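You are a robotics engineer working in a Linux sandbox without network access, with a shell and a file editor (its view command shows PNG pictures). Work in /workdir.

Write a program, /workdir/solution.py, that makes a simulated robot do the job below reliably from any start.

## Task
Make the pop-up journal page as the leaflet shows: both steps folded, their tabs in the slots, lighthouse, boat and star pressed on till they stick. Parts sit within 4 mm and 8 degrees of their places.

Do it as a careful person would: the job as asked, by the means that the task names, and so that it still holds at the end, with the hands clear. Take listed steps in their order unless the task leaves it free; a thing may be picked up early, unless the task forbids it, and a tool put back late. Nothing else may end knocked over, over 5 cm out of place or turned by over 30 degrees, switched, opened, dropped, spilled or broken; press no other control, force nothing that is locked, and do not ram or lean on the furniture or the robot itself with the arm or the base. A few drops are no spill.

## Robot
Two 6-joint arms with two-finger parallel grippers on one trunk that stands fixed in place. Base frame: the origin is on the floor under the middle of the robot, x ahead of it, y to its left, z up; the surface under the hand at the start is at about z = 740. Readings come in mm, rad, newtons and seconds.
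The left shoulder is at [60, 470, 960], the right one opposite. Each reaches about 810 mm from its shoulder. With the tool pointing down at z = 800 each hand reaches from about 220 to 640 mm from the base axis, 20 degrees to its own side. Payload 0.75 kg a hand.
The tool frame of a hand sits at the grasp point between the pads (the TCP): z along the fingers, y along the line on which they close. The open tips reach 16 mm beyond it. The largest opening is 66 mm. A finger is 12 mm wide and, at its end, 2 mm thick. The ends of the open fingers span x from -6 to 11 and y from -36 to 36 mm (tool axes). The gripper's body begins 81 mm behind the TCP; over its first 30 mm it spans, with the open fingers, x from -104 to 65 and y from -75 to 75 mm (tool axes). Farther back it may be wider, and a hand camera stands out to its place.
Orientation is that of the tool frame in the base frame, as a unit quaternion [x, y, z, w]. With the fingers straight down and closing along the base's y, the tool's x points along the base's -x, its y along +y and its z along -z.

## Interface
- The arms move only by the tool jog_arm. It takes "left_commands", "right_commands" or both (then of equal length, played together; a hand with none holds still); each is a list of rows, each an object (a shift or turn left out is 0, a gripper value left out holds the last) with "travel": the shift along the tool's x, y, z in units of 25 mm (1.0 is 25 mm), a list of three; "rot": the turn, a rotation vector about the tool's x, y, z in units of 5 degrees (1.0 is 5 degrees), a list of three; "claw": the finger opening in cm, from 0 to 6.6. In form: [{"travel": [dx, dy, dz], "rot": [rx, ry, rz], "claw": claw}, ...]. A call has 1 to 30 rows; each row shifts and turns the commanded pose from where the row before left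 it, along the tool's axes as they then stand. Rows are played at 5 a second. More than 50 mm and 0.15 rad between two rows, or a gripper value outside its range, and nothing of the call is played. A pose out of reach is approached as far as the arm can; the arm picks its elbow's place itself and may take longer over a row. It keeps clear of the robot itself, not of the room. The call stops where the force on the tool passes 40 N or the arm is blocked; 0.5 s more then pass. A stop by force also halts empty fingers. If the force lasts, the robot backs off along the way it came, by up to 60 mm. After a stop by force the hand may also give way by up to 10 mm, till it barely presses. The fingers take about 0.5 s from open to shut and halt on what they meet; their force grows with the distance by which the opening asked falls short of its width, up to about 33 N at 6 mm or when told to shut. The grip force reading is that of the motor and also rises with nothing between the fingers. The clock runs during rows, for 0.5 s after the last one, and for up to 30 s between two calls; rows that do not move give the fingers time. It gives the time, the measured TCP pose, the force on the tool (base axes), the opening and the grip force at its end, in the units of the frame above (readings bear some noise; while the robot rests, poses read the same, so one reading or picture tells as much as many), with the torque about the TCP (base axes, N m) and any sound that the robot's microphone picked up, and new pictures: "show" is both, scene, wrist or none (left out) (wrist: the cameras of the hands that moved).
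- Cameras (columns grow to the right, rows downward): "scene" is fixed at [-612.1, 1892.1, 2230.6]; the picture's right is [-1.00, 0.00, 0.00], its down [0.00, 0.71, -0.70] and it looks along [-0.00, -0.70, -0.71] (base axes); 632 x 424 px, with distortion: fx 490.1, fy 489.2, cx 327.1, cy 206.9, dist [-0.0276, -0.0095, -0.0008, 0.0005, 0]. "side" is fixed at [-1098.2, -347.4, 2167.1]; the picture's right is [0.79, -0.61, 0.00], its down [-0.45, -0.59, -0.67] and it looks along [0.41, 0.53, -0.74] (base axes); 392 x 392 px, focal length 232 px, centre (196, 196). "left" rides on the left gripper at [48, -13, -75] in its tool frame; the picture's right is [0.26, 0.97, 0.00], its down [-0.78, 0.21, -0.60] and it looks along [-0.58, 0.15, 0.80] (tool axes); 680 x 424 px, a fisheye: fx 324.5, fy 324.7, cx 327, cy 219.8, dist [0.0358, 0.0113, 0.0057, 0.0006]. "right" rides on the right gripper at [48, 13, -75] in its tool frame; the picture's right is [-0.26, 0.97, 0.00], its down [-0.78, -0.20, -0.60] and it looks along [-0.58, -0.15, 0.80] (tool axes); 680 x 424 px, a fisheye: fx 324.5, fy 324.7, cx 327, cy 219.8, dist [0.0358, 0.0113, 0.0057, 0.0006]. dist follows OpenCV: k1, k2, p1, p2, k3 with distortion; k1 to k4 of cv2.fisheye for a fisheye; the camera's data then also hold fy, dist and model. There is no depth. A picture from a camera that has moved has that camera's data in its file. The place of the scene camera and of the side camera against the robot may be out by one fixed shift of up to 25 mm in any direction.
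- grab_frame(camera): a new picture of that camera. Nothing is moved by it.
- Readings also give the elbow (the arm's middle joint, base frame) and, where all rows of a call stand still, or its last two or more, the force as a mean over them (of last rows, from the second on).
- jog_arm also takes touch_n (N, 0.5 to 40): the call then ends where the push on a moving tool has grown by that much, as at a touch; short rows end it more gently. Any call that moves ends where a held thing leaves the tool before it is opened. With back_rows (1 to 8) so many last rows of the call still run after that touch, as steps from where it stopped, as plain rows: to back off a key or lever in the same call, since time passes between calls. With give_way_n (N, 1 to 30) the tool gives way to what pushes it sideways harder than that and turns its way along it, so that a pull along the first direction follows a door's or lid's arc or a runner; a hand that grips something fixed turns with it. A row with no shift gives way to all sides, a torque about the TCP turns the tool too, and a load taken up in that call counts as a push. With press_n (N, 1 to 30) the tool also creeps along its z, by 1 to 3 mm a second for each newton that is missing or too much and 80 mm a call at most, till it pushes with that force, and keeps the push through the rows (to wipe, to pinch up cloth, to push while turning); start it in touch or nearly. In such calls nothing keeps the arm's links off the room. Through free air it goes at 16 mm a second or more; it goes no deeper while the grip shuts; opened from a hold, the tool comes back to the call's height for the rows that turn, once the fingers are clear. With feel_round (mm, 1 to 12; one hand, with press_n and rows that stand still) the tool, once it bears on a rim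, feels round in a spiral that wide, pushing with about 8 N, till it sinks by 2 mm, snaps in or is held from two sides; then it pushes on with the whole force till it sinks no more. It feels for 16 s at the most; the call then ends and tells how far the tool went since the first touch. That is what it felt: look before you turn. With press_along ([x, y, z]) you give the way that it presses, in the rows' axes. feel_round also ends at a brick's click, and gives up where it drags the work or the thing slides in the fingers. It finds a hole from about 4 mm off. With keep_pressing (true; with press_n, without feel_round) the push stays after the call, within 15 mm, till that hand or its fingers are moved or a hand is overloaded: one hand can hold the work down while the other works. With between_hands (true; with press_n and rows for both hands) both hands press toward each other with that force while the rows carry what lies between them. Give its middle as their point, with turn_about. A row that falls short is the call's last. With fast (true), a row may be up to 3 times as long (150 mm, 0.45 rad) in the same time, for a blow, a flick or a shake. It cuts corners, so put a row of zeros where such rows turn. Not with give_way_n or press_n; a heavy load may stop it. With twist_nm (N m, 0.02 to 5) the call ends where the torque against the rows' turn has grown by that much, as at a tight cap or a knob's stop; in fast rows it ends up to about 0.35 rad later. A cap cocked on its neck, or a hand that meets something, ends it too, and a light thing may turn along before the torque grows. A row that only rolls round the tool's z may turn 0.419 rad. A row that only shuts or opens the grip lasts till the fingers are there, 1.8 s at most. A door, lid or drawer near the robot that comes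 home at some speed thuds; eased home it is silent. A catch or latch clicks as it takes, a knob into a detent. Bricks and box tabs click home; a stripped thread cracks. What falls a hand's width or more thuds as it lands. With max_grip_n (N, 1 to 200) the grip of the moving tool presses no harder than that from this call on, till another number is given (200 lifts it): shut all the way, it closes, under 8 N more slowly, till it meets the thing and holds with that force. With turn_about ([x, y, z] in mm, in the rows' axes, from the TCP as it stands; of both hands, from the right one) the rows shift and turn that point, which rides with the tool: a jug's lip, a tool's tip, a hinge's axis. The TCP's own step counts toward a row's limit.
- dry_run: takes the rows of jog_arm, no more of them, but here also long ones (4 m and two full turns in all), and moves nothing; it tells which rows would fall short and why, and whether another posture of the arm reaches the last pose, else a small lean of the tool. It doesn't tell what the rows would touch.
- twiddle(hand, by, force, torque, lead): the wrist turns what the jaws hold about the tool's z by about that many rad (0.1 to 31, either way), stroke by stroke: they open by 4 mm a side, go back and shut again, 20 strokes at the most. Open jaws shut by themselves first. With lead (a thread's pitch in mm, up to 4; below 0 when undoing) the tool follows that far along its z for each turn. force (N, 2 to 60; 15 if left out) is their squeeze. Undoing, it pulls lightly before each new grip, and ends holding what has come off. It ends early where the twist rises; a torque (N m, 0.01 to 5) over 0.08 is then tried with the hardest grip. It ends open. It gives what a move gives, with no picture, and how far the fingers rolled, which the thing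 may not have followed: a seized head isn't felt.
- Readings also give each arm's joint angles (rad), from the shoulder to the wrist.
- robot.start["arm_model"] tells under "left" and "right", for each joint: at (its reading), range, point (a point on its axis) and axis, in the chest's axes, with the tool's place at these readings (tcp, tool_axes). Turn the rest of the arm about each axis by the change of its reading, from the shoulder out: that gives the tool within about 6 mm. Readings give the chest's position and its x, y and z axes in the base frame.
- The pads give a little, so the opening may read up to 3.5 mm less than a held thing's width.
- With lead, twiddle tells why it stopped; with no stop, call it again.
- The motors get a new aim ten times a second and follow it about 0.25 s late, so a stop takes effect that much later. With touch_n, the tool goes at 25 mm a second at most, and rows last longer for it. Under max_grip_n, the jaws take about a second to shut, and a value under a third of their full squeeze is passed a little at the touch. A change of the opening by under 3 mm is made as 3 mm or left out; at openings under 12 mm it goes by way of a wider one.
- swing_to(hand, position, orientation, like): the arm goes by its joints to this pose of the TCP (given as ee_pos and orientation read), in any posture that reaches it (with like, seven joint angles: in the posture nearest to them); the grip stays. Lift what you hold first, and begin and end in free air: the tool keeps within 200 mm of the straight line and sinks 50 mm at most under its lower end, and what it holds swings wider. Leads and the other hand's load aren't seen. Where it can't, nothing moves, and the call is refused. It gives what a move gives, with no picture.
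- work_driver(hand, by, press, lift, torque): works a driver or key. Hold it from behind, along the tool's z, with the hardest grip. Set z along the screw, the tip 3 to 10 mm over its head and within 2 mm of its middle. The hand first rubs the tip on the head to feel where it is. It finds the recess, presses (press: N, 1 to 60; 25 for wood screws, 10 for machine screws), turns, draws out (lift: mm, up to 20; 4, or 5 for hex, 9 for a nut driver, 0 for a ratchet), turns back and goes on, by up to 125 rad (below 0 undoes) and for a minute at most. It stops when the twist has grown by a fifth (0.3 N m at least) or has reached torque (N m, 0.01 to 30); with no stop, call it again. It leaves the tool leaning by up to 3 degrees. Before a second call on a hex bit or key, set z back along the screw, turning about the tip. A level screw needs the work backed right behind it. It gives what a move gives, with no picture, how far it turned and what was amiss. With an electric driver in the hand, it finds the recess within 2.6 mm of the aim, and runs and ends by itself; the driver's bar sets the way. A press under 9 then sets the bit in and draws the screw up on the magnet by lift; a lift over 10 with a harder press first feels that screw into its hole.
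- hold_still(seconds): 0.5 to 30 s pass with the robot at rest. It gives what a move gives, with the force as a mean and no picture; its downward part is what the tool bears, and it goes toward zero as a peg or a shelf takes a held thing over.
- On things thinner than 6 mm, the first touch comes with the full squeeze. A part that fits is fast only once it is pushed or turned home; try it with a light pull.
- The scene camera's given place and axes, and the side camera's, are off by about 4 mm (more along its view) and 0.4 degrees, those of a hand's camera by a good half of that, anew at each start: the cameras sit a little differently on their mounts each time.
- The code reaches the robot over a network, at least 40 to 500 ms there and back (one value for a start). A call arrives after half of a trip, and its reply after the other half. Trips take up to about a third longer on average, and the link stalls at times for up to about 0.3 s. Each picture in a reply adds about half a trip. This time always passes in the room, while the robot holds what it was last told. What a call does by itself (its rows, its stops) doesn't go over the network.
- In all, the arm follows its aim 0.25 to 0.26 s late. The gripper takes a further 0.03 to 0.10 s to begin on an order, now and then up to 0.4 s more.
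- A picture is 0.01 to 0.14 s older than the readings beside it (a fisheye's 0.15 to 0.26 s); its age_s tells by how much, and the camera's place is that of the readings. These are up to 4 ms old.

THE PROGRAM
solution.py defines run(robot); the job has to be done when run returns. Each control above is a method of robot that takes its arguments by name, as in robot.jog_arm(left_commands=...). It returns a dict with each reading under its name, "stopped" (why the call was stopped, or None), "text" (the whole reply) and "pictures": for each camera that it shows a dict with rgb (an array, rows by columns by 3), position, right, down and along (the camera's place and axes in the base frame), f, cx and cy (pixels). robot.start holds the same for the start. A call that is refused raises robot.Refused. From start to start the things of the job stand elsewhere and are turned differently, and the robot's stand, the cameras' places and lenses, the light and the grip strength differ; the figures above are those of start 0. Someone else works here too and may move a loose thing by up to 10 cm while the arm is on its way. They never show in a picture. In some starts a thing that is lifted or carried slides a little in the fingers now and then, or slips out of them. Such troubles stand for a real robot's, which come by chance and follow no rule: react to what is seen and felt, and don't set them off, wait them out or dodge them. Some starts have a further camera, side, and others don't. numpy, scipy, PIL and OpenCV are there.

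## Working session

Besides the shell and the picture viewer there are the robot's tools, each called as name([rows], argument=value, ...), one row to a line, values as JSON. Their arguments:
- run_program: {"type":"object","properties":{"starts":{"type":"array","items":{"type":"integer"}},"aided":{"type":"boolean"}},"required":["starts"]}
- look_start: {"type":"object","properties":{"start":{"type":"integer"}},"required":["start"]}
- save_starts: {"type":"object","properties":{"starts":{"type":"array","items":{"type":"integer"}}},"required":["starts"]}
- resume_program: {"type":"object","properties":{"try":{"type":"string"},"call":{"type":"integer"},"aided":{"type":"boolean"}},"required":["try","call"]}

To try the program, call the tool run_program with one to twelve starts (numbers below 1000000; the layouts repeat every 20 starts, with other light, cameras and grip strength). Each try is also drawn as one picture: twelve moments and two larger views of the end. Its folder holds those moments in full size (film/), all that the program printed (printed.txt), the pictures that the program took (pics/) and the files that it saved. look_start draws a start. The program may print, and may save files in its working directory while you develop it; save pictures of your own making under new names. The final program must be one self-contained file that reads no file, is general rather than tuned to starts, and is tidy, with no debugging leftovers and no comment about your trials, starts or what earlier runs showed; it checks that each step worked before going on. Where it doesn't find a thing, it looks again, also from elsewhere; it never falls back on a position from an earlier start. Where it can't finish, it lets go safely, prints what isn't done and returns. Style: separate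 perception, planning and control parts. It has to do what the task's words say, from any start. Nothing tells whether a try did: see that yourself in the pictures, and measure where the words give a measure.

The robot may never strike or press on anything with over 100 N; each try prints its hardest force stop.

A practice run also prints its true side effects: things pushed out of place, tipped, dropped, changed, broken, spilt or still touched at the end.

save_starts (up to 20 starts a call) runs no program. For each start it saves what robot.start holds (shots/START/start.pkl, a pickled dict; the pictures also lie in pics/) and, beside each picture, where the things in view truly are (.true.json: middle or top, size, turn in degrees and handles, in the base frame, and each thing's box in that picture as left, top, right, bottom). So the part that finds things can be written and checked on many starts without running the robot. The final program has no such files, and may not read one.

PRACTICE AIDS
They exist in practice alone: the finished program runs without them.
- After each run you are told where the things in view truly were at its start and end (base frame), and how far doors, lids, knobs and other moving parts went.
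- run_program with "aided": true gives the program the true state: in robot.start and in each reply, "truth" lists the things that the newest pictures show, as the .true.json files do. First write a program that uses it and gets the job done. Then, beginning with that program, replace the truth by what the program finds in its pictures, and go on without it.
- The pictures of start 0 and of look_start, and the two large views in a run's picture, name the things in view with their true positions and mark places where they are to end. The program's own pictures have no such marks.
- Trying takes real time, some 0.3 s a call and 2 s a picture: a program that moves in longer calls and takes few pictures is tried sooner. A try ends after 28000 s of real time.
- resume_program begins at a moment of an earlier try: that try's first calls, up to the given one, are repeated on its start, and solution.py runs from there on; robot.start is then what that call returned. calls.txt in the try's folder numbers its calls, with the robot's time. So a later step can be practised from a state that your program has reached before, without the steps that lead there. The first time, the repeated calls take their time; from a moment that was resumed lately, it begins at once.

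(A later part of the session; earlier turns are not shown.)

```bash
cd /workdir && cat src/c_model.py src/d_plan.py
```

```text
# ======================================================================================
# The arm's model, learnt from the pictures
# ======================================================================================

JOINTS = [0, 1, 3, 4, 5, 6]     # of the seven readings; the third is no joint


class Kinematics:
    """The arm as its readings have it, in the base frame."""

    def __init__(self, start, hand):
        model, chest = start["arm_model"][hand], Pose(start["chest position"], np.array(start["chest axes"]).T)
        self.rest = np.array(model["at"])[JOINTS]
        self.limits = np.array(model["range"])[JOINTS]
        self.points = chest.apply(np.array(model["point"])[JOINTS])
        self.axes = unit(np.array(model["axis"])[JOINTS]) @ chest.R.T
        self.tool = chest @ Pose(model["tcp"], squared_up(np.array(model["tool_axes"]).T))

    def chain(self, q):
        """The tool's pose, and a point on and the direction of each joint's axis."""
        p, R = np.zeros(3), np.eye(3)
        points, axes = np.empty((6, 3)), np.empty((6, 3))
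        for k in range(6):
            points[k], axes[k] = R @ self.points[k] + p, R @ self.axes[k]
            R = R @ turn((q[k] - self.rest[k]) * self.axes[k])
            p = points[k] - R @ self.points[k]
        return Pose(p, R) @ self.tool, points, axes

    def pose(self, q):
        return self.chain(q)[0]

    def jacobian(self, q):
        tool, points, axes = self.chain(q)
        return tool, np.vstack([np.cross(axes, tool.p - points).T, axes.T])

    def joints(self, pose, near):
        """The joint angles for a pose, or None where it is out of reach."""
        q, weights = near.copy(), vec(1, 1, 1, 200, 200, 200)
        for _ in range(60):
            tool, jacobian = self.jacobian(q)
            error, jacobian = pose.minus(tool) * weights, jacobian * weights[:, None]
            if np.abs(error).max() < 0.01:
                return q
            change = np.linalg.solve(jacobian.T @ jacobian + 2 * np.eye(6), jacobian.T @ error)
            q += change * min(1.0, 0.3 / np.abs(change).max())
        return None

    def joints_read(self, q, pose):
        """Blends the rounded joint readings with the finer reading of the tool's pose."""
        weights = 1 / vec(0.1, 0.1, 0.1, 1e-3, 1e-3, 1e-3)
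        tool, jacobian = self.jacobian(q)
        jacobian = jacobian * weights[:, None]
        return q + np.linalg.solve(jacobian.T @ jacobian + np.eye(6) / 8e-4 ** 2,
                                   jacobian.T @ (pose.minus(tool) * weights))

    def weight_torques(self, q):
        """Roughly what the links' weight puts on each joint (N m)."""
        tool, points, axes = self.chain(q)
        places = np.array([(points[1] + points[2]) / 2, (points[2] + points[3]) / 2, (points[3] + points[4]) / 2,
                           points[5], tool.apply((-10, 0, -125))])
        masses = vec(0.9, 0.35, 0.41, 0.2, 0.6)
        levers = np.array([masses[k:] @ (places[k:] - points[j]) for j, k in enumerate((0, 0, 1, 2, 3, 4))])
        return -9.81e-3 * (levers[:, 1] * axes[:, 0] - levers[:, 0] * axes[:, 1])


class Calibration:
    """Maps joint readings to the hand's true pose in the kit frame.

    A Kalman filter learns the page's place, each joint's offset, gain, sag and play, and the camera's seat.
    """
    KIT, OFFSET, GAIN, SAG, PLAY, SEAT = (slice(6 * k, 6 * k + 6) for k in range(6))
    SPREAD = np.concatenate([
        vec(60, 60, 20, 0.005, 0.005, 0.15), vec(0.03, 0.025, 0.03, 0.06, 0.04, 0.06), np.full(6, 0.005),
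        1e-3 * vec(0.1, 0.7, 1.5, 5, 5, 5), 1e-3 * vec(0.3, 0.3, 0.4, 1.5, 0.8, 1.2),
        vec(2.5, 1.5, 3.5, 0.004, 0.004, 0.004)])
    SCATTER = vec(0.2, 0.2, 0.2, 1.2e-3, 1.2e-3, 1.2e-3)    # of a sighting about the model

    def __init__(self, kinematics, kit, seat):
        self.kinematics, self.base, self.seat = kinematics, kit.inverse(), seat
        self.values = np.zeros(len(self.SPREAD))
        self.covariance = np.diag(self.SPREAD ** 2)

    def _base(self, values):
        return Pose(values[0:3], turn(values[3:6])) @ self.base

    def _joint_errors(self, values, q, weight, ways):
        return (values[self.OFFSET] + values[self.GAIN] * (q - self.kinematics.rest)
                + values[self.SAG] * weight + values[self.PLAY] * ways)

    def _tool(self, values, q, weight, ways):
        return self._base(values) @ self.kinematics.pose(q + self._joint_errors(values, q, weight, ways))

    def _camera(self, values, q, weight, ways):
        return self._tool(values, q, weight, ways) @ self.seat.nudged(values[self.SEAT])

    def kit(self):
        """The kit's pose in the base frame."""
        return self._base(self.values).inverse()

    def tip(self, q, ways=0):
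        return self._tool(self.values, q, self.kinematics.weight_torques(q), ways) @ TIP

    def camera(self, q, ways=0):
        return self._camera(self.values, q, self.kinematics.weight_torques(q), ways)

    def camera_spread(self, q):
        """How far off camera(q) may be, as a nudge."""
        weight = self.kinematics.weight_torques(q)
        camera = self._camera(self.values, q, weight, 0)
        slopes = np.array([self._camera(self.values + step, q, weight, 0).minus(camera)
                           for step in np.diag(self.SPREAD * 1e-3)]).T / (self.SPREAD * 1e-3)
        return np.sqrt(np.diag(slopes @ self.covariance @ slopes.T) + self.SCATTER ** 2)

    def joints(self, tip, near):
        """The joint readings at which the fingertips truly have this pose, or None."""
        errors = self._joint_errors(self.values, near, self.kinematics.weight_torques(near), 0)
        true = self.kinematics.joints(self.kit() @ tip @ TIP.inverse(), near + errors)
        if true is None:
            return None
        q = true - errors
        return true - self._joint_errors(self.values, q, self.kinematics.weight_torques(q), 0)

    @classmethod
    def _root(cls, information):
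        covariance = np.linalg.inv(information + np.diag(vec(1e-4, 1e-4, 1e-4, 1, 1, 1))) + np.diag(cls.SCATTER ** 2)
        return np.linalg.cholesky(np.linalg.inv(covariance)).T

    def _learn(self, predict, fit):
        mean, prior, root = self.values, np.linalg.cholesky(np.linalg.inv(self.covariance)).T, self._root(fit.information)
        self.values, information = solve(
            lambda values: np.concatenate([prior @ (values - mean), root @ predict(values).minus(fit.pose)]),
            mean, self.SPREAD * 1e-3)
        self.covariance = np.linalg.inv(information)

    def camera_seat(self):
        return self.seat.nudged(self.values[self.SEAT])

    def add_seat(self, fit):
        """Takes in where the fingers' outlines put the camera on the hand."""
        self._learn(lambda values: self.seat.nudged(values[self.SEAT]), fit)

    def add(self, q, ways, fit):
        """Takes in where the page's edges put the camera."""
        weight = self.kinematics.weight_torques(q)
        self._learn(lambda values: self._camera(values, q, weight, ways), fit)

    def loosen(self, shift):
        """Allows for the page having slid by about this much."""
        self.covariance[[0, 1, 5], [0, 1, 5]] += vec(shift, shift, shift / 150) ** 2

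    def move_kit(self, kit):
        """The page has been found at another pose, given in the kit frame so far."""
        place = Pose(self.values[0:3], turn(self.values[3:6]))
        self.base = place.inverse() @ kit.inverse() @ place @ self.base


class Servos:
    """How far each joint's command must lead it (rad) for its weight, its friction and a push."""
    STIFFNESS = vec(43, 265, 227, 78, 37, 10.4)             # N m per rad
    SAG = 1e-3 * vec(0, -2.55, -4.8, 0, 0, 0)               # per N m of weight
    FRICTION = 1e-3 * vec(4.4, 4.0, 8.7, 3.4, 2.7, 6.2)
    LOAD_FRICTION = 1e-3 * vec(0, 1.1, 0, 0, 0, 0)          # per N m of weight

    @classmethod
    def lead(cls, weight, ways, torques):
        return cls.SAG * weight + ways * (cls.FRICTION + cls.LOAD_FRICTION * np.abs(weight)) + torques / cls.STIFFNESS


# ======================================================================================
# Planning: poses of the fingertips in the kit frame
# ======================================================================================

TRAVEL_Z = 165.0                # fingertips above this pass over everything on the board


def hand_axes(azimuth, lean, roll=0.0):
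    """Tool axes of a hand whose fingers point down and, by lean, toward the azimuth (degrees)."""
    return about(Z, azimuth) @ about(Y, -lean) @ np.diag([-1.0, 1.0, -1.0]) @ about(Z, roll)


def from_side(side, lean, roll=0.0):
    """Tool axes of a hand that comes in from its own side, its fingers closing along x."""
    return hand_axes(-90 * side, lean, roll * side)


def placed(axes, feature, point):
    """The pose that puts a feature, given from the fingertips in tool axes, on a point."""
    return Pose(vec(*point) - axes @ vec(*feature), axes)


def in_xz(degrees):
    return vec(math.cos(math.radians(degrees)), 0, math.sin(math.radians(degrees)))


def park_pose(side):
    return Pose((30, 330 * side, 250), hand_axes(0, 0))


def survey_poses(side):
    """Views from which a hand looks for the page."""
    return [Pose((x, y * side, 200), hand_axes(0, 0)) for x, y in ((60, 20), (60, 130), (170, 20), (60, -70))]


def calibration_poses(side):
    return [Pose((20, 60 * side, 120), hand_axes(0, 0)), Pose((100, 90 * side, 100), from_side(side, 30)),
            Pose((170, 80 * side, 60), from_side(side, 35, -20))]


def hold_pose(step):
    """Where the other hand holds the page down while a step is folded."""
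    return placed(hand_axes(110 * step.side, 35), (TIP_HALF, 0, 0), (*step.hold, 0))


def flick_pose(step, x, z):
    """The corner of the open hand's far finger at the strip's end, beside the tab."""
    return placed(from_side(step.side, 36, -20), (TIP_HALF, step.side * FULL_OPENING / 2, 0),
                  (x, step.y + step.side * (step.half_width - 10), z))


def raising_poses(step, folds):
    """The far finger leads the strip's end through these shapes."""
    ends = [step.corners(shape)[3] for shape in folds]
    return [flick_pose(step, end[0] + 0.3, end[2] - 6) for end in ends]


def pinch_pose(step, folds, back_off=0.0):
    """The fingertips on the face panel, coming over its free end."""
    heading = sum(folds)
    point = step.corners(folds)[2] + (step.face_length - 18 + back_off) * in_xz(heading) + (0, 12 * step.side, 0)
    return Pose(point, about(Y, 90 - heading) @ from_side(step.side, 20))


def creasing_poses(step, start, end):
    start, end = vec(*start), vec(*end)
    return [pinch_pose(step, start + (end - start) * k / 12) for k in range(1, 13)]


def over_strip(step, x, z):
    return Pose((x, step.y + 8 * step.side, z), from_side(step.side, 20))


def push_over_poses(step):
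    """The shut fingers push the back panel over from behind."""
    way = [(1.25, 0.48), (0.77, 0.48), (0.38, 0.73), (0.0, 0.81), (-0.35, 0.73), (-0.54, 0.6)]
    return [over_strip(step, HINGE_X + step.height * x, step.height * z) for x, z in way]


def astride(step, far_x, z, opening):
    """The hand astride the step, its far fingertip at far_x."""
    return over_strip(step, far_x - opening / 2, z)
```

```bash
cd /workdir && cat src/e_control.py src/f_job.py
```

```text
# ======================================================================================
# Control
# ======================================================================================

ROW_SHIFT, ROW_TURN, CALL_ROWS = 25.0, math.radians(5), 30     # units and size of a jog_arm call
LEAST_ELBOW = 0.42              # rad; straighter than this the arm is at the end of its reach
LEAST_WRIST = 0.12
MOST_BIAS = vec(4, 4, 4, 0.02, 0.02, 0.02)      # learnt from one move
TABLE_Z = 750.0                 # about the page's height in the base frame


class Arm:
    """One arm, moved by the true pose of its fingertips in the kit frame."""

    def __init__(self, robot, hand, kit):
        self.robot, self.hand, self.partner = robot, hand, None
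        self.side = 1.0 if hand == "left" else -1.0
        self.kinematics = Kinematics(robot.start, hand)
        self.clicks = 0
        self.ways = np.zeros(6)
        self.read(robot.start)
        self.command = self.read_pose       # what the robot has been told, in its own terms
        self.goal = self.q                  # the joint readings that are wanted
        self.bias = np.zeros(6)             # what the commands lack beyond the servos' model
        self.push = np.zeros(3)             # the force that the fingertips are to exert
        seat = self.read_pose.inverse() @ Picture(robot.start["pictures"][hand]).read_pose
        self.calibration = Calibration(self.kinematics, kit, seat)

    # ---- readings

    def read(self, reply):
        def value(name):
            return np.array(reply[f"{self.hand}_{name}"], float)

        self.read_pose = Pose(value("ee_pos"), Rotation.from_quat(value("orientation")).as_matrix())
        self.q = self.kinematics.joints_read(value("joint angles")[JOINTS], self.read_pose)
        self.force = value("contact_force")
        self.opening = float(value("grip_width"))
        self.reply = reply

    @property
    def tip(self):
        return self.calibration.tip(self.q, self.ways)

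    @property
    def aim(self):
        """Where the fingertips are meant to be."""
        return self.calibration.tip(self.goal)

    # ---- paths, as lists of joint readings, one for each row

    def usable(self, q):
        low, high = self.kinematics.limits.T
        return (q is not None and q[2] > LEAST_ELBOW and q[4] > LEAST_WRIST
                and bool(np.all((q > low + 0.05) & (q < high - 0.05))))

    def posture(self, tip):
        """The joint readings for a pose of the fingertips, with the wrist bent the usual way."""
        seed = self.kinematics.rest.copy()
        seed[[1, 2, 3, 4]] = 0.5, 1.2, 0.0, 1.3
        for roll in (0.0, 2.0, -2.0):
            seed[5] = roll
            q = self.calibration.joints(tip, seed)
            if q is not None:
                if q[4] < 0:
                    q[[3, 4, 5]] = q[3] + math.pi, -q[4], q[5] + math.pi
                q = self.calibration.joints(tip, (q + math.pi) % (2 * math.pi) - math.pi)
                if self.usable(q):
                    return q
        return None

    def line(self, tips, speed, spin=30.0, start=None):
        """A path straight through poses of the fingertips, at mm and degrees a second."""
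        q = self.goal if start is None else start
        here, path = self.calibration.tip(q), []
        for tip in tips:
            change = tip.minus(here)
            rows = max(1, math.ceil(5 * max(np.linalg.norm(change[:3]) / speed,
                                            math.degrees(np.linalg.norm(change[3:])) / spin)))
            for k in range(1, rows + 1):
                q = self.calibration.joints(here.nudged(change * k / rows), q)
                if not self.usable(q):
                    raise Trouble(f"the {self.hand} arm can't reach {tip.p.round()}")
                path.append(q)
            here = tip
        return path

    def sweep(self, q, start=None):
        """A path on which the joints turn evenly to q."""
        start = self.goal if start is None else start
        poses = [self.kinematics.pose(start + (q - start) * k / 10) for k in range(11)]
        steps = np.array([b.minus(a) for a, b in zip(poses, poses[1:])])
        rows = math.ceil(10 * max(np.linalg.norm(steps[:, :3], axis=1).max() / 25,
                                  np.linalg.norm(steps[:, 3:], axis=1).max() / 0.11, 0.1))
        return [start + (q - start) * k / rows for k in range(1, rows + 1)]

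    # ---- playing paths

    def _command(self, q, ways, torques):
        return self.kinematics.pose(q + Servos.lead(self.kinematics.weight_torques(q), ways, torques)).nudged(self.bias)

    def commands(self, path, push):
        """What to tell the robot for a path, over which the fingertips' push changes evenly to the one given."""
        commands, reached = [], self.goal.copy()
        for k, q in enumerate(path, 1):
            moving = np.abs(q - reached) > 5e-4
            self.ways[moving], reached[moving] = np.sign(q - reached)[moving], q[moving]
            tool, points, axes = self.kinematics.chain(q)
            force = self.calibration.kit().R @ (self.push + (push - self.push) * k / len(path))
            torques = 1e-3 * np.cross(axes, tool.apply(TIP.p) - points) @ force
            commands.append(self._command(q, self.ways, torques))
        self.goal, self.push = path[-1], push
        return commands

    def _row(self, command, opening):
        local = self.command.inverse() @ command
        self.command = command
        row = {"travel": (local.p / ROW_SHIFT).tolist(), "rot": (rotvec_of(local.R) / ROW_TURN).tolist()}
        return row if opening is None else {**row, "claw": opening / 10}

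    def play(self, commands, openings=(), **options):
        """Plays commanded poses, with the openings that go with the first of them."""
        waiting = list(zip_longest(commands, openings))
        while waiting:
            rows = [self._row(*entry) for entry in waiting[:CALL_ROWS]]
            reply = self.robot.jog_arm(**{f"{self.hand}_commands": rows}, **options)
            self.read(reply)
            self.clicks += "click" in str(reply.get("heard"))
            reason = reply["stopped"] or next((reply[key] for key in reply if "out of reach" in key), None)
            played = len(rows)
            if reason:
                self.command = self._command(self.q, 0, 0)
                self.partner.take_up(reply)
                if "left the tool" not in reason:
                    raise Trouble(f"the {self.hand} arm was stopped: {reason}")
                played = int(re.search(r"row (\d+)", reason).group(1)) - 1
            waiting = waiting[played:]

    def take_up(self, reply):
        """A stop of the other arm also halts this one where it is: it takes up its push again."""
        self.read(reply)
        self.command = self._command(self.q, 0, 0)
        if self.push.any():
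            self.follow([self.goal], self.push)

    def wait(self, rows=1, **options):
        self.play([self.command] * rows, **options)

    def follow(self, path, push=(0, 0, 0), opening=(), free=False, **options):
        """Plays a path.  In free air the arm learns its bias from where it comes to rest."""
        commands = self.commands(path, vec(*push))
        self.play(commands + commands[-1:], np.atleast_1d(opening).tolist(), **options)
        if free:
            self.bias += 0.5 * np.clip(self.kinematics.pose(self.goal).minus(self.read_pose), -MOST_BIAS, MOST_BIAS)

    def restart(self):
        """Tells the robot anew where the hand is to be, so that its command is known."""
        pose = self.read_pose.shifted((0, 0, 10))
        self.read(self.robot.swing_to(hand=self.hand, position=pose.p.tolist(),
                                      orientation=Rotation.from_matrix(pose.R).as_quat().tolist()))
        self.command, self.goal, self.push = pose, self.q, np.zeros(3)

    def settle(self, within=1.0, axes=(1, 1, 1), tries=8):
        """Makes up, in free air, for what the last move fell short or overshot by."""
        aim, goal = self.aim, self.goal
        for k in range(tries):
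            if np.linalg.norm((self.tip.p - aim.p) * axes) < within * (1 + k / tries):
                return
            self.goal = self.q
            self.follow([goal], free=True)

    def move(self, *tips, speed=80.0, spin=30.0, **options):
        self.follow(self.line(tips, speed, spin), **options)

    def swing(self, tip, **options):
        q = self.posture(tip)
        if q is None:
            raise Trouble(f"the {self.hand} arm can't reach {tip.p.round()}")
        self.follow(self.sweep(q), free=True, **options)

    def grip(self, opening, force=None):
        options = {} if force is None else {"max_grip_n": force}
        self.play([self.command] * 2, [opening], **options)

    # ---- the hand's camera

    def snap(self):
        """A picture at rest, placed by the calibration."""
        before = self.q
        self.wait(show="wrist")
        if np.abs(self.q - before).max() > 2.5e-3:
            self.wait(2, show="wrist")
        picture = Picture(self.reply["pictures"][self.hand])
        picture.pose = self.calibration.camera(self.q, self.ways)
        return picture

    def look(self, flat_steps, slid=3.0):
        """A picture placed by the page's edges, which renews the page's place.  None if they aren't where they were."""
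        picture = self.snap()
        self.calibration.loosen(slid)
        spread = self.calibration.camera_spread(self.q)
        doubt = 3 * (spread[3:].max() + spread[:3].max() / 150) * picture.focal[0]
        reaches = [r for r in (40, 28, 18, 10, 6) if r < 1.5 * doubt] + [4, 2.5]
        return self._accept(picture, fit_camera(picture, picture.pose, kit_edges(flat_steps), reaches, 4 * spread), 35)

    def search(self, flat_steps):
        """Like look, for a page that may lie anywhere in the picture."""
        picture = self.snap()
        fit = locate(picture, flat_steps)
        if fit.support >= 80:
            found = picture.pose @ fit.pose.inverse()
            self.calibration.move_kit(Pose((*found.p[:2], 0), about(Z, math.degrees(rotvec_of(found.R)[2]))))
            self.calibration.loosen(30.0)
        return self._accept(picture, fit, 80)

    def _accept(self, picture, fit, least_support):
        if fit.support < least_support:
            return None
        self.calibration.add(self.q, self.ways, fit)
        picture.pose = self.calibration.camera(self.q, self.ways)
        return picture

    def find_fingers(self, picture):
        fit = fit_camera(picture, self.calibration.camera_seat(), finger_edges(self.opening), (16, 10, 6, 3, 2),
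                         Calibration.SPREAD[Calibration.SEAT])
        if fit.support >= 40:
            self.calibration.add_seat(fit)


# ======================================================================================
# The job
# ======================================================================================

class Job:
    def __init__(self, robot):
        self.robot = robot
        self.flat = list(STEPS)         # the steps whose strips still lie flat
        kit = self.first_glance()
        self.arms = {side: Arm(robot, hand, kit) for side, hand in ((1, "left"), (-1, "right"))}
        for side, arm in self.arms.items():
            arm.partner = self.arms[-side]

    def first_glance(self):
        """Roughly where the page lies in the base frame, or else the middle of the hands' reach."""
        support, kit = 100, Pose((330, 0, TABLE_Z))
        for hand in ("left", "right"):
            picture = Picture(self.robot.start["pictures"][hand])
            picture.pose = picture.read_pose.shifted((0, 0, -TABLE_Z))
            fit = locate(picture, self.flat)
            if fit.support > support:
                found = picture.read_pose @ fit.pose.inverse()
                support, kit = fit.support, Pose((*found.p[:2], TABLE_Z), about(Z, math.degrees(rotvec_of(found.R)[2])))
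        return kit

    # ---- getting about

    def rise(self, arm, z=TRAVEL_Z):
        here = arm.aim
        if here.p[2] < z:
            arm.move(here.shifted((0, 0, z - here.p[2])), free=True)

    def travel(self, arm, pose, z=TRAVEL_Z, **options):
        """Up, across at height z and straight down to a pose."""
        self.rise(arm, z)
        arm.swing(pose.shifted((0, 0, max(0.0, z - pose.p[2]))), **options)
        if pose.p[2] < z:
            arm.move(pose, free=True)

    def park(self, arm):
        self.travel(arm, park_pose(arm.side), opening=FULL_OPENING)

    def survey(self, arm):
        for pose in survey_poses(arm.side):
            self.travel(arm, pose)
            picture = arm.search(self.flat)
            if picture:
                return picture
        raise Trouble("the page is not to be seen")

    def calibrate(self):
        for arm in self.arms.values():
            arm.restart()
        self.park(self.arms[1])
        for arm in (self.arms[-1], self.arms[1]):
            arm.find_fingers(self.survey(arm))
            for pose in calibration_poses(arm.side):
                arm.swing(pose)
                picture = arm.look(self.flat, slid=0.0)
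                if picture:
                    arm.find_fingers(picture)
            self.park(arm)

    # ---- folding

    def hold(self, step):
        arm, pose = self.arms[-step.side], hold_pose(step)
        self.travel(arm, pose.shifted((0, 0, 70)))
        arm.look(self.flat)
        arm.move(pose.shifted((0, 0, 8)), opening=0, free=True)
        arm.settle()
        arm.move(pose, speed=15)
        arm.follow([arm.goal] * 3, push=(0, 0, -10))

    def unhold(self, step):
        arm = self.arms[-step.side]
        arm.follow([arm.goal] * 3)
        arm.move(arm.aim.shifted((0, 0, 15)), speed=20)

    def raise_strip(self, step):
        arm, end = self.arms[step.side], step.flat_end
        self.travel(arm, flick_pose(step, end - 40, 60), opening=FULL_OPENING)
        arm.look(self.flat)
        self.flat.remove(step)
        for folds in ([(2, 4, 4), (3, 10, 10), (2, 14, 14)],
                      [(4, 5, 5), (12, 10, 7), (25, 19, 11), (43, 27, 14), (70, 24, 12), (90, 22, 10)]):
            arm.move(flick_pose(step, end + 7, 25), flick_pose(step, end + 7, 5), free=True)
            arm.settle()
            arm.move(flick_pose(step, end + 6, -1.5), speed=10, push=(0, 0, -2))
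            arm.move(flick_pose(step, end - 1, -1.5), speed=10, push=(-2, 0, -1))
            poses = raising_poses(step, folds)
            arm.move(poses[0], speed=10, push=(-2, 0, 0))
            for pose in poses[1:]:
                arm.move(pose, speed=30, push=(-0.7, 0, 0))
            if len(folds) < 4:
                arm.move(arm.aim.shifted((20, 0, 0)), speed=30)
        arm.move(arm.aim.shifted((0, 0, 45)), speed=40)

    def crease(self, step):
        arm = self.arms[step.side]
        folds = self.shape(step)
        arm.move(pinch_pose(step, folds, 50), opening=40, free=True)
        arm.move(pinch_pose(step, folds), speed=40, free=True)
        arm.grip(0)
        arm.wait(3)
        for target in ((15, 8, 120), (10, 70, 60), (10, 120, 10)):
            arm.move(*creasing_poses(step, folds, target), speed=60, spin=40)
            folds = target
        arm.grip(50)
        arm.move(pinch_pose(step, folds, 50), speed=40)

    def push_over(self, step):
        arm, poses = self.arms[step.side], push_over_poses(step)
        arm.move(poses[0].shifted((0, 0, 100)), opening=0, free=True)
        arm.move(poses[0], free=True)
        arm.move(*poses[1:], speed=30)
        arm.move(poses[-2], poses[-3], poses[-3].shifted((30, 0, 0)), speed=40)
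        arm.move(poses[-3].shifted((40, 0, 70)), opening=FULL_OPENING, free=True)

    def tuck_in(self, step):
        arm, h = self.arms[step.side], step.height
        corners = step.corners(self.shape(step))
        clear = corners[1][0] + 7
        arm.move(astride(step, clear + 4, corners[3][2] + 10, FULL_OPENING), free=True)
        for x, z in ((clear, h + 15), (clear, h), (clear - 2, 0.8 * h), (HINGE_X + 9, 0.65 * h), (HINGE_X + 3, 0.54 * h),
                     (HINGE_X + 1, 0.42 * h), (HINGE_X + 1, 0.3 * h)):
            arm.move(astride(step, x, z, FULL_OPENING), speed=20)
        shut = step.depth + 4
        openings = np.linspace(FULL_OPENING, shut, int((FULL_OPENING - shut) / 4) + 1)[1:]
        heights = np.linspace(0.3 * h, 0.6 * h, len(openings) + 2)[1:]
        arm.move(*[astride(step, HINGE_X + 0.5, z, w) for z, w in zip(heights, [*openings, shut])], speed=30,
                 opening=openings)
        arm.move(astride(step, HINGE_X + 0.5, 0.6 * h - 11, shut), speed=10)
        for k in range(1, 9):
            arm.move(astride(step, HINGE_X + 0.5 + 0.8 * k, 0.6 * h - 11 - k, shut), speed=10)
            if arm.clicks:
                break
        arm.clicks = 0
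        arm.grip(FULL_OPENING)
        arm.move(arm.aim.shifted((0, 0, 90)), speed=40)
```

```bash
cd /workdir && cat dev/mk.sh dev/dbg.py dev/g1.py dev/n.sh dev/mont.py dev/lib.py dev/coll.py
```

```text
#!/bin/bash
cd /workdir; cat src/[a-f]_*.py dev/dbg.py dev/$1 > solution.py; python3 -m py_compile solution.py


import pickle, os, time, inspect, builtins
np.set_printoptions(precision=1, suppress=True, linewidth=200)
LH,BT,STAR='gummed lighthouse cutout','gummed boat cutout','gummed paper star'
class Rec:
    def __init__(s, robot): s.robot=robot; s.start=robot.start; s.Refused=robot.Refused; s.log=[]; s.n=0; s.last=robot.start
    def __getattr__(s, name):
        def call(**kw):
            r=getattr(s.robot,name)(**kw); s.n+=1; s.last=r; return r
        return call
_out=[]; _pics=[]; CALL0=0; WATCH=[None]
def note(*a): _out.append(re.sub(r'\[ +','[',re.sub(r' +',' ',' '.join(str(x) for x in a))).replace('.0,',',').replace('.0]',']').replace('. ',' ').replace('.]',']'))
def things(r): return {t['name']:t for t in r.get('truth') or []}
def folds_of(r,step): return [things(r).get(f'pop-up page {step.name} {p}',{}).get('now') for p in ('back','top','face')]
def where():
    return next((f'{f.function}:{f.lineno-JOB_LINE}' for f in inspect.stack(0) if isinstance(f.frame.f_locals.get('self'),Job) and f.function not in('travel','rise','park')),'')
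def seen(r):
    T=things(r); out=[]; pg=T.get('pop-up page')
    if pg: out.append('pg%d,%d,%d'%(*pg['centre'][:2],pg['yaw']+90))
    w=WATCH[0]
    if isinstance(w,Step):
        f=folds_of(r,w)
        if None not in f: c=w.corners(f); out+=[np.round(f).astype(int),'tab',(c[3]+3*in_xz(sum(f)))[[0,2]]]
    elif w in T and pg:
        t=T[w]; P=Pose(pg['centre'],about(Z,pg['yaw']+90)); out+=[(P.inverse().apply(t['centre'])-(0,0,.8)).round(),t['yaw']-pg['yaw'],t['tilt'],[folds_of(r,s) for s in STEPS if (s is TALL)==(w==LH) and w!=STAR] or '']
    return out
_play=Arm.play
def play(a,commands,openings=(),**o):
    n0=a.clicks
    try: _play(a,commands,openings,**o)
    finally: note('#%d'%(a.robot.n+CALL0),where(),a.hand[0],a.tip.p.round(),'m',a.tip.p-a.aim.p,'w',a.opening,*seen(a.reply),*([a.reply['heard']] if a.reply.get('heard') else []),*(['STOP '+a.reply['stopped'][:50]] if a.reply['stopped'] else []))
Arm.play=play
_snap=Arm.snap
def snap(a):
    p=_snap(a); n=a.robot.n+CALL0; cv2.imwrite('p%03d.png'%n,p.rgb[::-1,::-1,::-1].astype(np.uint8))
    d=a.reply['pictures'][a.hand]; _pics.append(dict(n=n,where=where(),hand=a.hand,data=dict(d),truth=a.reply.get('truth'),pic=p,opening=a.opening)); return p
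Arm.snap=snap
_accept=Arm._accept
def accept(a,picture,fit,least):
    before=a.calibration.kit(); r=_accept(a,picture,fit,least); d=(before.inverse()@a.calibration.kit()).minus(Pose()); e=picture.pose.minus(fit.pose)
    note('   look',fit.support,'page moved',d[:3],np.degrees(d[5:]),'fit off',e[:3],np.degrees(e[3:])); return r
Arm._accept=accept
def dump():
    open('notes.txt','w').write('\n'.join(_out)+'\n')
    for e in _pics: p=e.pop('pic'); e['pose']=(p.pose.p,p.pose.R)
    pickle.dump(_pics,open('pics.pkl','wb'))
JOB_LINE=Job.__init__.__code__.co_firstlineno-8
def run(robot):
    robot=Rec(robot)
    try: body(robot)
    except Exception as e:
        import traceback; note(traceback.format_exc()[-900:]); print(repr(e))
    finally: dump()
def checkpoint(name,job):
    robot=job.robot
    class P(pickle.Pickler):
        def persistent_id(s,o): return 'robot' if o is robot else o.name if isinstance(o,Step) else None
        def reducer_override(s,o):
            if isinstance(o,type) and o.__name__ in globals() and globals()[o.__name__] is o and o.__module__==__name__: return (eval,('__import__("builtins")._G["%s"]'%o.__name__,))
            return NotImplemented
    with open(name+'.ck','wb') as f: P(f).dump((robot.n+CALL0,job))
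    note('checkpoint',name,robot.n+CALL0)
def restore(run,name,robot):
    global CALL0
    builtins._G=globals()
    class U(pickle.Unpickler):
        def persistent_load(s,p): return {'robot':robot,TALL.name:TALL,LOW.name:LOW}[p]
    CALL0,job=U(open(f'/workdir/runs/{run}/{name}.ck','rb')).load()
    return job
def true_shape(job,step):
    for a in (job.arms[-step.side],job.arms[step.side]):
        a.snap(); f=folds_of(a.reply,step)
        if None not in f: return f
    raise Trouble('no truth')
def stages(job,names):
    for n in names:
        f,*k=n.split('_AT_') if '_AT_' in n else n.split('.')
        arg=[{'tall':TALL,'low':LOW}[x] for x in k]
        if arg: WATCH[0]=arg[0]
        getattr(job,f)(*arg); checkpoint(n,job)
Job.shape=true_shape
def body(robot):
    job=Job(robot)
    stages(job,['calibrate']+[f+'.'+s for s in('tall','low') for f in('hold','raise_strip','crease','push_over','tuck_in','unhold')])
#!/bin/bash
d=$(ls -d /workdir/runs/*/ | tail -1); [ -n "$1" ] && d=$(ls -d /workdir/runs/$1* | head -1)
cat $d/notes.txt
import sys
from PIL import Image, ImageDraw
def mont(files,out,cols=2,scale=1.0,rot=False,crop=None):
    ims=[Image.open(f).convert('RGB') for f in files]
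    if crop: ims=[i.crop(crop) for i in ims]
    if rot: ims=[i.rotate(180) for i in ims]
    ims=[i.resize((int(i.width*scale),int(i.height*scale)),Image.LANCZOS) for i in ims]
    w=max(i.width for i in ims);h=max(i.height for i in ims)
    W=Image.new('RGB',(w*cols,h*((len(ims)+cols-1)//cols)))
    for k,(im,f) in enumerate(zip(ims,files)):
        ImageDraw.Draw(im).text((3,3),f.split('/')[-1],fill=(255,0,0)); W.paste(im,((k%cols)*w,(k//cols)*h))
    W.save(out)
if __name__=='__main__':
    import argparse
    a=argparse.ArgumentParser(); a.add_argument('files',nargs='+'); a.add_argument('-o',default='/workdir/pics/a.png'); a.add_argument('-c',type=int,default=2); a.add_argument('-s',type=float,default=1); a.add_argument('-r',action='store_true'); a.add_argument('--crop',type=int,nargs=4)
    a=a.parse_args(); mont(a.files,a.o,a.c,a.s,a.r,a.crop)
import glob,pickle
exec(''.join(open(f).read() for f in sorted(glob.glob('/workdir/src/[a-f]_*.py'))))
np.set_printoptions(precision=2, suppress=True, linewidth=200)
def save(f,im): cv2.imwrite(f,np.ascontiguousarray(im[...,::-1]))
def pics_of(run):
    log=pickle.load(open(f'/workdir/runs/{run}/log.pkl','rb')); out=[]
    for k,(n,kw,r,_) in enumerate(log):
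        for h in ('left','right'):
            if h in (r.get('pictures') or {}): out.append((k,h,r))
    return out
exec(open('/workdir/dev/dbg.py').read()); exec(open('/workdir/dev/coll.py').read())
LAYOUTS={0:(252,30),2:(352,30),6:(302,-20),9:(252,-70),13:(352,-20)}
def fake_arm(h,centre,z=750.8):
    class Rb: start=pickle.load(open('/workdir/shots/0/start.pkl','rb'))
    a=Arm(Rb,h); a.calibration=Calibration(a.kinematics,Pose((*centre,z)),a.seat); return a
def _box(x0,x1,y0,y1,h0,h1,n=10):
    g=np.stack(np.meshgrid(*[np.linspace(a,b,int((b-a)/n)+2) for a,b in((x0,x1),(y0,y1),(-h1,-h0))],indexing='ij'),-1)
    m=np.ones(g.shape[:3],bool); m[1:-1,1:-1,1:-1]=False; return g[m]
def hand_points(w):
    P={}; H=[0,55,68,90]
    F=[]
    for h in np.arange(0,91,4.):
        x0,x1,y0,y1=[np.interp(h,H,v) for v in([-5,-26,-33,-28],[6,17,21,13],[0,5,6,8],[2.5,26,27,28])]
        for sg in(1,-1):
            F+=[(x,sg*(w/2+y),-h) for x in np.linspace(x0,x1,4) for y in(y0,y1)]
    P['finger']=np.array(F); P['rail']=_box(-42,25,-75,75,92,120); P['cam']=_box(25,61,-25,25,85,110); P['bracket']=_box(-115,-40,-27,27,110,160)
    P['wrist']=np.array([(42*math.cos(a),42*math.sin(a),-h) for a in np.arange(0,6.28,.4) for h in range(120,250,12)])
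    return P
OBST={'lighthouse':((46,199,-3),(56,241,92)),'lhold':((36,190,-3),(64,250,12)),'star':((119,191,-3),(177,249,30)),'boat':((44,-254,-3),(52,-186,66)),'bhold':((34,-255,-3),(62,-185,12))}
def boxdist(P,lo,hi):
    d=np.maximum(np.array(lo)-P,P-np.array(hi)); return np.linalg.norm(np.maximum(d,0),axis=1)+np.minimum(d.max(1),0)
def clearance(tip,w,obst=OBST,extra={}):
    out=[]
    for n,P in hand_points(w).items():
        P=tip.apply(P)
        if n!='finger': out.append((P[:,2].min()+2.5,n,'mat'))
        for o,(lo,hi) in {**obst,**extra}.items(): out.append((boxdist(P,lo,hi).min(),n,o))
        d=np.maximum.reduce([(250-P[:,0])*0.89+(P[:,2]+11)*0.454,np.abs(P[:,1])-237,P[:,2]-256]); out.append((d.min(),n,'leaflet'))
    d,a,b=min(out); return round(float(d)),a,b
def hands_apart(t1,w1,t2,w2):
    from scipy.spatial import cKDTree
    A=t1.apply(np.vstack(list(hand_points(w1).values()))); B=t2.apply(np.vstack(list(hand_points(w2).values())))
    return round(float(cKDTree(A).query(B)[0].min()))
```

View /workdir/start0/pics/000_scene.png

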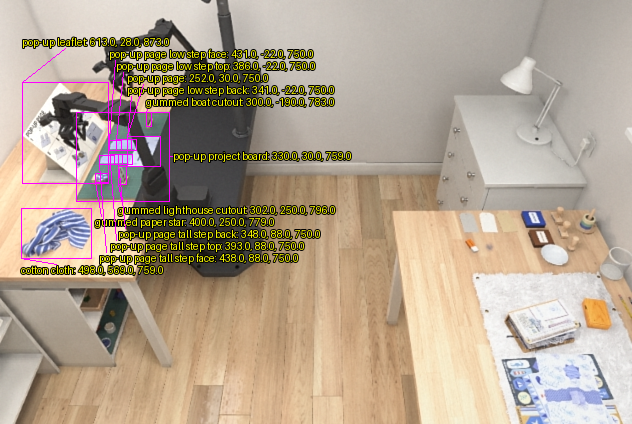

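```bash
cd /workdir && cat dev/g2.py; ls runs; ls runs/020*; cat dev/e14.py 2>/dev/null | head -80; cat shots/0/pics/*right.true.json | head -c 5000
```

```text
def body(robot):
    arms={1:Arm(robot,'left',Pose((0,0,TABLE_Z))),-1:Arm(robot,'right',Pose((0,0,TABLE_Z)))}; arms[1].partner,arms[-1].partner=arms[-1],arms[1]
    for a in arms.values(): a.restart()
    def kit(a,x,y,z=0): a.calibration=Calibration(a.kinematics,Pose((x,y,TABLE_Z+z)),a.calibration.seat)
    def probe(a,poses):
        keep=a.command
        try: path=a.line(poses,80,30)
        except Trouble as e: return 'IK'+str(e)[-16:]
        q5=min(q[4] for q in path)
        rows=[a._row(a._command(q,0,0),None) for q in path[::-1][::math.ceil(len(path)/30)][::-1]]; a.command=keep
        r=robot.dry_run(**{a.hand+'_commands':rows}); m=re.findall(r'row (\d+): ([^;]*); short by ([\d.]+)',r['text'])
        return ('%d/%d %s %s'%(int(m[0][0]),len(rows),m[0][1][-9:],max(float(x[2]) for x in m)) if m else 'ok')+' q5=%.2f'%q5
    def seqs(side):
        st=TALL if side>0 else LOW; ot=LOW if side>0 else TALL
        yield 'hold',[hold_pose(ot)]
        yield 'raise',[flick_pose(st,st.flat_end,0)]+raising_poses(st,[(25,19,11),(43,27,14),(70,24,12),(90,22,10)])
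        yield 'face',creasing_poses(st,(50,12,7),(15,8,120))
        for t in ((10,120,10),(3,118,8),(3,112,5)): yield 'top%s'%(t,),creasing_poses(st,(15,8,120),t)
        yield 'over',push_over_poses(st)
        yield 'astride',[astride(st,71,0.3*st.height,66),astride(st,71,8,st.depth+4)]
        yield 'card',[Pose((st.slot_x-4,st.y,st.height+20),from_side(side,10)),Pose((st.slot_x-8,st.y,st.height+5),from_side(side,10)),Pose((st.slot_x+18,st.y,st.height/2),from_side(side,10))]
        if side>0:
            for az in(-105,-115):
                yield 'star%d'%az,[Pose((-30,88,z),hand_axes(az,90-p,-90)) for p,z in((43,40),(43,8),(65,4),(90,0))]
            yield 'press',[Pose((-45,62,0),hand_axes(0,-15))]
    for side,a in arms.items():
        o=arms[-side]; kit(o,300,0); o.swing(park_pose(-side).shifted((0,-80*side,0)))
        res={}
        for x,y in((240,30),(240,-20),(240,-70),(360,30),(360,-20)):
            kit(a,x,y,-6); a.swing(Pose((90,70*side,180),from_side(side,20)))
            for name,poses in seqs(side): res.setdefault(name,[]).append(probe(a,poses))
        for k,v in res.items(): note(a.hand,k,' | '.join(v))
Arm.play=_play
002_start2
003_start2
004_start0
004_start6
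005_start6
006_start0
007_start0
008_start0
009_start0
010_start0
011_start0
012_start0
013_start0
014_start0
015_start0
016_start0
017_start0
018_start0
019_start0
020_start0
021_start0
022_start0
023_start0
024_start0
025_start0
026_start0
027_start0
028_start0
029_start0
030_start0
031_start2
032_start2
calls.txt
closed.ck
done.ck
film
film.png
log.pkl
notes.txt
p01.png
p02.png
p03.png
p04.png
p05.png
p06.png
p07.png
p08.png
p09.png
p10.png
p11.png
p12.png
p13.png
p14.png
p15.png
p16.png
pics
printed.txt
solution.py
def body(robot):
    arms=restore('014_start0','hook',robot); L,R=arms['left'],arms['right']
    def st(tag): shot(L,tag); note('      page',things(L.reply).get('pop-up page',{}).get('centre'),'E',chain(TALL,truth(L.reply)[0])[0][3] if None not in truth(L.reply)[0] else '',[ (k,v) for k,v in L.reply.items() if not k.startswith(('left','right','chest')) and k not in('t','text','truth','pictures','stopped')])
    RL=hand_pose((0,0,0),-90,20).R; dx=1
    def at(x,z,y=66): return Pose((x+dx,y,z),RL)
    for x,z in((62,95),(58,70),(58,55),(56,42),(47,34),(40,28),(38,22)):
        L.move(at(x,z),speed=20); st('down')
    shot(R)
    checkpoint('astride',robot,arms)
    for w in (58,50,45,41):
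        L.move(at(71.5-w/2,20),speed=20,opening=w); st('close')
    shot(R)
    for z in (16,12):
        L.move(at(51,z),speed=10); st('slide')
    L.grip(66); st('open'); L.move(at(51,100),speed=40); st('up'); shot(R)
    checkpoint('done',robot,arms)
{"time_s": 0.0, "things": [{"name": "gummed lighthouse cutout", "centre": [302.0, 250.0, 796.0], "size": [42.0, 94.0, 2.0], "yaw": -90.0, "tilt": 88, "foot_top_z": [749.0, 843.0], "box": [547, 7, 624, 49]}, {"name": "gummed boat cutout", "centre": [300.0, -190.0, 783.0], "size": [68.0, 68.0, 2.0], "yaw": -90.0, "tilt": 90, "foot_top_z": [749.0, 817.0], "box": [181, 117, 239, 149]}, {"name": "gummed paper star", "centre": [400.0, 250.0, 779.0], "size": [58.0, 58.0, 1.0], "yaw": -90.0, "tilt": 0, "foot_top_z": [778.0, 780.0], "box": [558, 81, 602, 132]}, {"name": "pop-up page low step back", "centre": [341.0, -22.0, 750.0], "moves": "turns", "axis": [0.0, -1.0, 0.0], "pivot": [322.0, -22.0, 750.0], "now": 0.1, "shut_open": [90.0, 0.0], "box": [327, 84, 396, 133]}, {"name": "pop-up page", "centre": [252.0, 30.0, 750.0], "size": [230.0, 140.0, 2.0], "yaw": -90.0, "tilt": 0, "foot_top_z": [749.0, 751.0], "box": [251, -74, 498, 118]}, {"name": "pop-up page low step top", "centre": [386.0, -22.0, 750.0], "moves": "turns", "axis": [0.0, -1.0, 0.0], "pivot": [360.0, -22.0, 750.0], "now": 0.0, "shut_open": [90.0, 0.0], "box": [337, 113, 405, 169]}, {"name": "pop-up project board", "centre": [330.0, 30.0, 759.0], "size": [660.0, 320.0, 39.0], "yaw": -90.0, "tilt": 0, "foot_top_z": [740.0, 779.0], "box": [98, -130, 685, 251]}, {"name": "pop-up page tall step back", "centre": [348.0, 88.0, 750.0], "moves": "turns", "axis": [0.0, -1.0, 0.0], "pivot": [322.0, 88.0, 750.0], "now": 0.1, "shut_open": [90.0, 0.0], "box": [417, 55, 483, 120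]}, {"name": "pop-up page low step face", "centre": [431.0, -22.0, 750.0], "handles": [[441.0, -22.0, 750.0]], "moves": "turns", "axis": [0.0, -1.0, 0.0], "pivot": [412.0, -22.0, 750.0], "now": 0.0, "shut_open": [90.0, 0.0], "box": [350, 153, 411, 193]}, {"name": "pop-up page tall step top", "centre": [393.0, 88.0, 750.0], "moves": "turns", "axis": [0.0, -1.0, 0.0], "pivot": [374.0, 88.0, 750.0], "now": 0.0, "shut_open": [90.0, 0.0], "box": [428, 98, 485, 133]}, {"name": "pop-up page tall step face", "centre": [438.0, 88.0, 750.0], "handles": [[455.0, 88.0, 750.0]], "moves": "turns", "axis": [0.0, -1.0, 0.0], "pivot": [412.0, 88.0, 750.0], "now": 0.0, "shut_open": [90.0, 0.0]}, {"name": "cotton cloth", "centre": [498.0, 569.0, 759.0], "corners": [[364.0, 637.0, 741.0], [428.0, 453.0, 745.0], [550.0, 446.0, 741.0], [570.0, 681.0, 755.0]], "top_z": 806.0, "own_corners": [[570.0, 681.0, 755.0], [473.0, 645.0, 741.0], [364.0, 637.0, 741.0], [544.0, 463.0, 741.0]], "lies_open": 0.31, "box": [630, 22, 722, 165]}, {"name": "pop-up leaflet", "centre": [613.0, 28.0, 873.0], "size": [420.0, 193.0, 265.0], "yaw": -90.0, "tilt": 0, "foot_top_z": [740.0, 1005.0], "box": [292, 205, 619, 460]}]}
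```

```bash
cd /workdir && sed -n '/^def body/,$p' runs/020_start0/solution.py; cat runs/020_start0/notes.txt | cut -c1-200; sed -n '/^def body/,$p' runs/019_start0/solution.py
```

```text
def body(robot):
    arms=restore('015_start0','astride',robot); L,R=arms['left'],arms['right']
    def st(tag): sst(L,tag)
    RL=hand_pose((0,0,0),-90,20).R; dx=1
    def at(x,z,y=66): return Pose((x+dx,y,z),RL)
    L.move(at(38,16),speed=20); st('low')
    path=[]; ws=(62,58,54,50,46,42)
    L.move(*[at(70.5-w/2,16+(66-w)*0.5) for w in ws],at(49.5,31),speed=30,opening=ws); st('close')
    for z in (24,20):
        L.move(at(49.5,z),speed=10); st('slide')
    checkpoint('closed',robot,arms)
    for k in range(1,9):
        L.move(at(49.5+k*0.8,20-k*1.2),speed=10); st('scrub')
    shot(R)
    L.grip(66); st('open'); L.move(at(51,100),speed=40); st('up'); shot(R)
    checkpoint('done',robot,arms)
low p01 #243 l [37.7 66.5 15.5] miss [-1.3 0.5 -0.5] w 66.0 0.1 [95.8, 88.8, 52.2] tab [-2.2 3.4] [253.0, 33.0, 750.0] 
close p02 #245 l [50.3 66.6 30.9] miss [-0.2 0.6 -0.1] w 42.4 3.5 [90.8, 86.8, 85.7] tab [25.1 0. ] [253.0, 33.0, 750.0] 
slide p03 #249 l [52. 67. 23.6] miss [1.5 0.9 -0.4] w 41.6 1.3 [88.8, 88.6, 88.3] tab [29.2 -0. ] [253.0, 33.0, 750.0] ['stopped in row 1 (left hand): the held thing left the tool; ']
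slide p04 #251 l [51.5 67.4 18.9] miss [1. 1.4 -1.1] w 41.6 0.6 [89.8, 87.6, 89.5] tab [29.4 -0.1] [253.0, 33.0, 750.0] 
checkpoint closed 251
scrub p05 #253 l [53. 67.2 17.1] miss [1.7 1.2 -1.7] w 41.6 0.5 [86.6, 91.0, 87.8] tab [30.9 -0.2] [253.0, 33.0, 750.0] 
scrub p06 #255 l [53.3 66.9 16.4] miss [1.2 0.9 -1.2] w 41.6 0.6 [86.3, 92.0, 87.2] tab [31.2 -0.7] [253.0, 33.0, 750.0] ["('heard', 'click')"]
scrub p07 #257 l [53.2 66.7 14.5] miss [0.3 0.7 -1.9] w 41.6 0.6 [86.4, 92.1, 87.2] tab [31.3 -0.9] [253.0, 33.0, 750.0] 
scrub p08 #259 l [53.3 66.6 13.5] miss [-0.4 0.6 -1.7] w 41.6 0.9 [86.4, 92.1, 87.2] tab [31.3 -0.9] [253.0, 33.0, 750.0] 
scrub p09 #261 l [53.5 66.3 12.7] miss [-1. 0.3 -1.3] w 41.6 1.3 [86.4, 92.1, 87.2] tab [31.3 -0.9] [253.0, 33.0, 750.0] 
scrub p10 #263 l [53.5 66.1 11.5] miss [-1.8 0.1 -1.3] w 41.6 0.6 [86.4, 92.4, 87.3] tab [31.7 -1.1] [253.0, 33.0, 750.0] 
scrub p11 #265 l [53.7 65.6 10.9] miss [-2.4 -0.4 -0.7] w 41.6 0.9 [86.4, 92.6, 87.3] tab [31.9 -1.2] [253.0, 33.0, 750.0] 
scrub p12 #267 l [53.8 65.5 10.1] miss [-3.1 -0.5 -0.3] w 41.6 1.3 [86.4, 92.8, 87.3] tab [32. -1.4] [253.0, 33.0, 750.0] 
 p13 #269 r tip [29.5 -18.2 4.1] miss [4.5 3.2 0.8] F [-0.3 1.3 10.3] w 66.0 [[86.4, 93.0, 87.3], [0.0, 0.0, 0.0]]
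open p14 #271 l [52.9 65.2 9.9] miss [-4. -0.8 -0.5] w 66.0 0.0 [86.4, 93.0, 87.3] tab [32.2 -1.5] [253.0, 33.0, 750.0] 
up p15 #273 l [52. 67.1 99.6] miss [-0. 1.1 -0.4] w 66.0 0.1 [86.4, 93.0, 87.3] tab [32.2 -1.5] [253.0, 33.0, 750.0] 
 p16 #274 r tip [29.5 -18.1 4.1] miss [4.5 3.2 0.8] F [-0.6 1.7 11.9] w 66.0 [[86.4, 93.0, 87.3], [0.0, 0.0, 0.0]]
checkpoint done 274
def body(robot):
    arms=restore('015_start0','astride',robot); L,R=arms['left'],arms['right']
    def st(tag): sst(L,tag)
    RL=hand_pose((0,0,0),-90,20).R; dx=1
    def at(x,z,y=66): return Pose((x+dx,y,z),RL)
    L.move(at(38,16),speed=20); st('low')
    path=[]; ws=(62,58,54,50,46,42)
    L.move(*[at(70.5-w/2,16+(66-w)*0.5) for w in ws],speed=30,opening=ws); st('close')
    for z in (25,22,19):
        L.move(at(49.5,z),speed=10); st('slide')
    L.move(at(50.7,19),speed=20,opening=38); st('close'); st('')
    checkpoint('closed',robot,arms)
    for z in (16,13,10):
        L.move(at(50.7,z),speed=10); st('slide')
    shot(R)
    L.grip(66); st('open'); L.move(at(51,100),speed=40); st('up'); shot(R)
    checkpoint('done',robot,arms)
```

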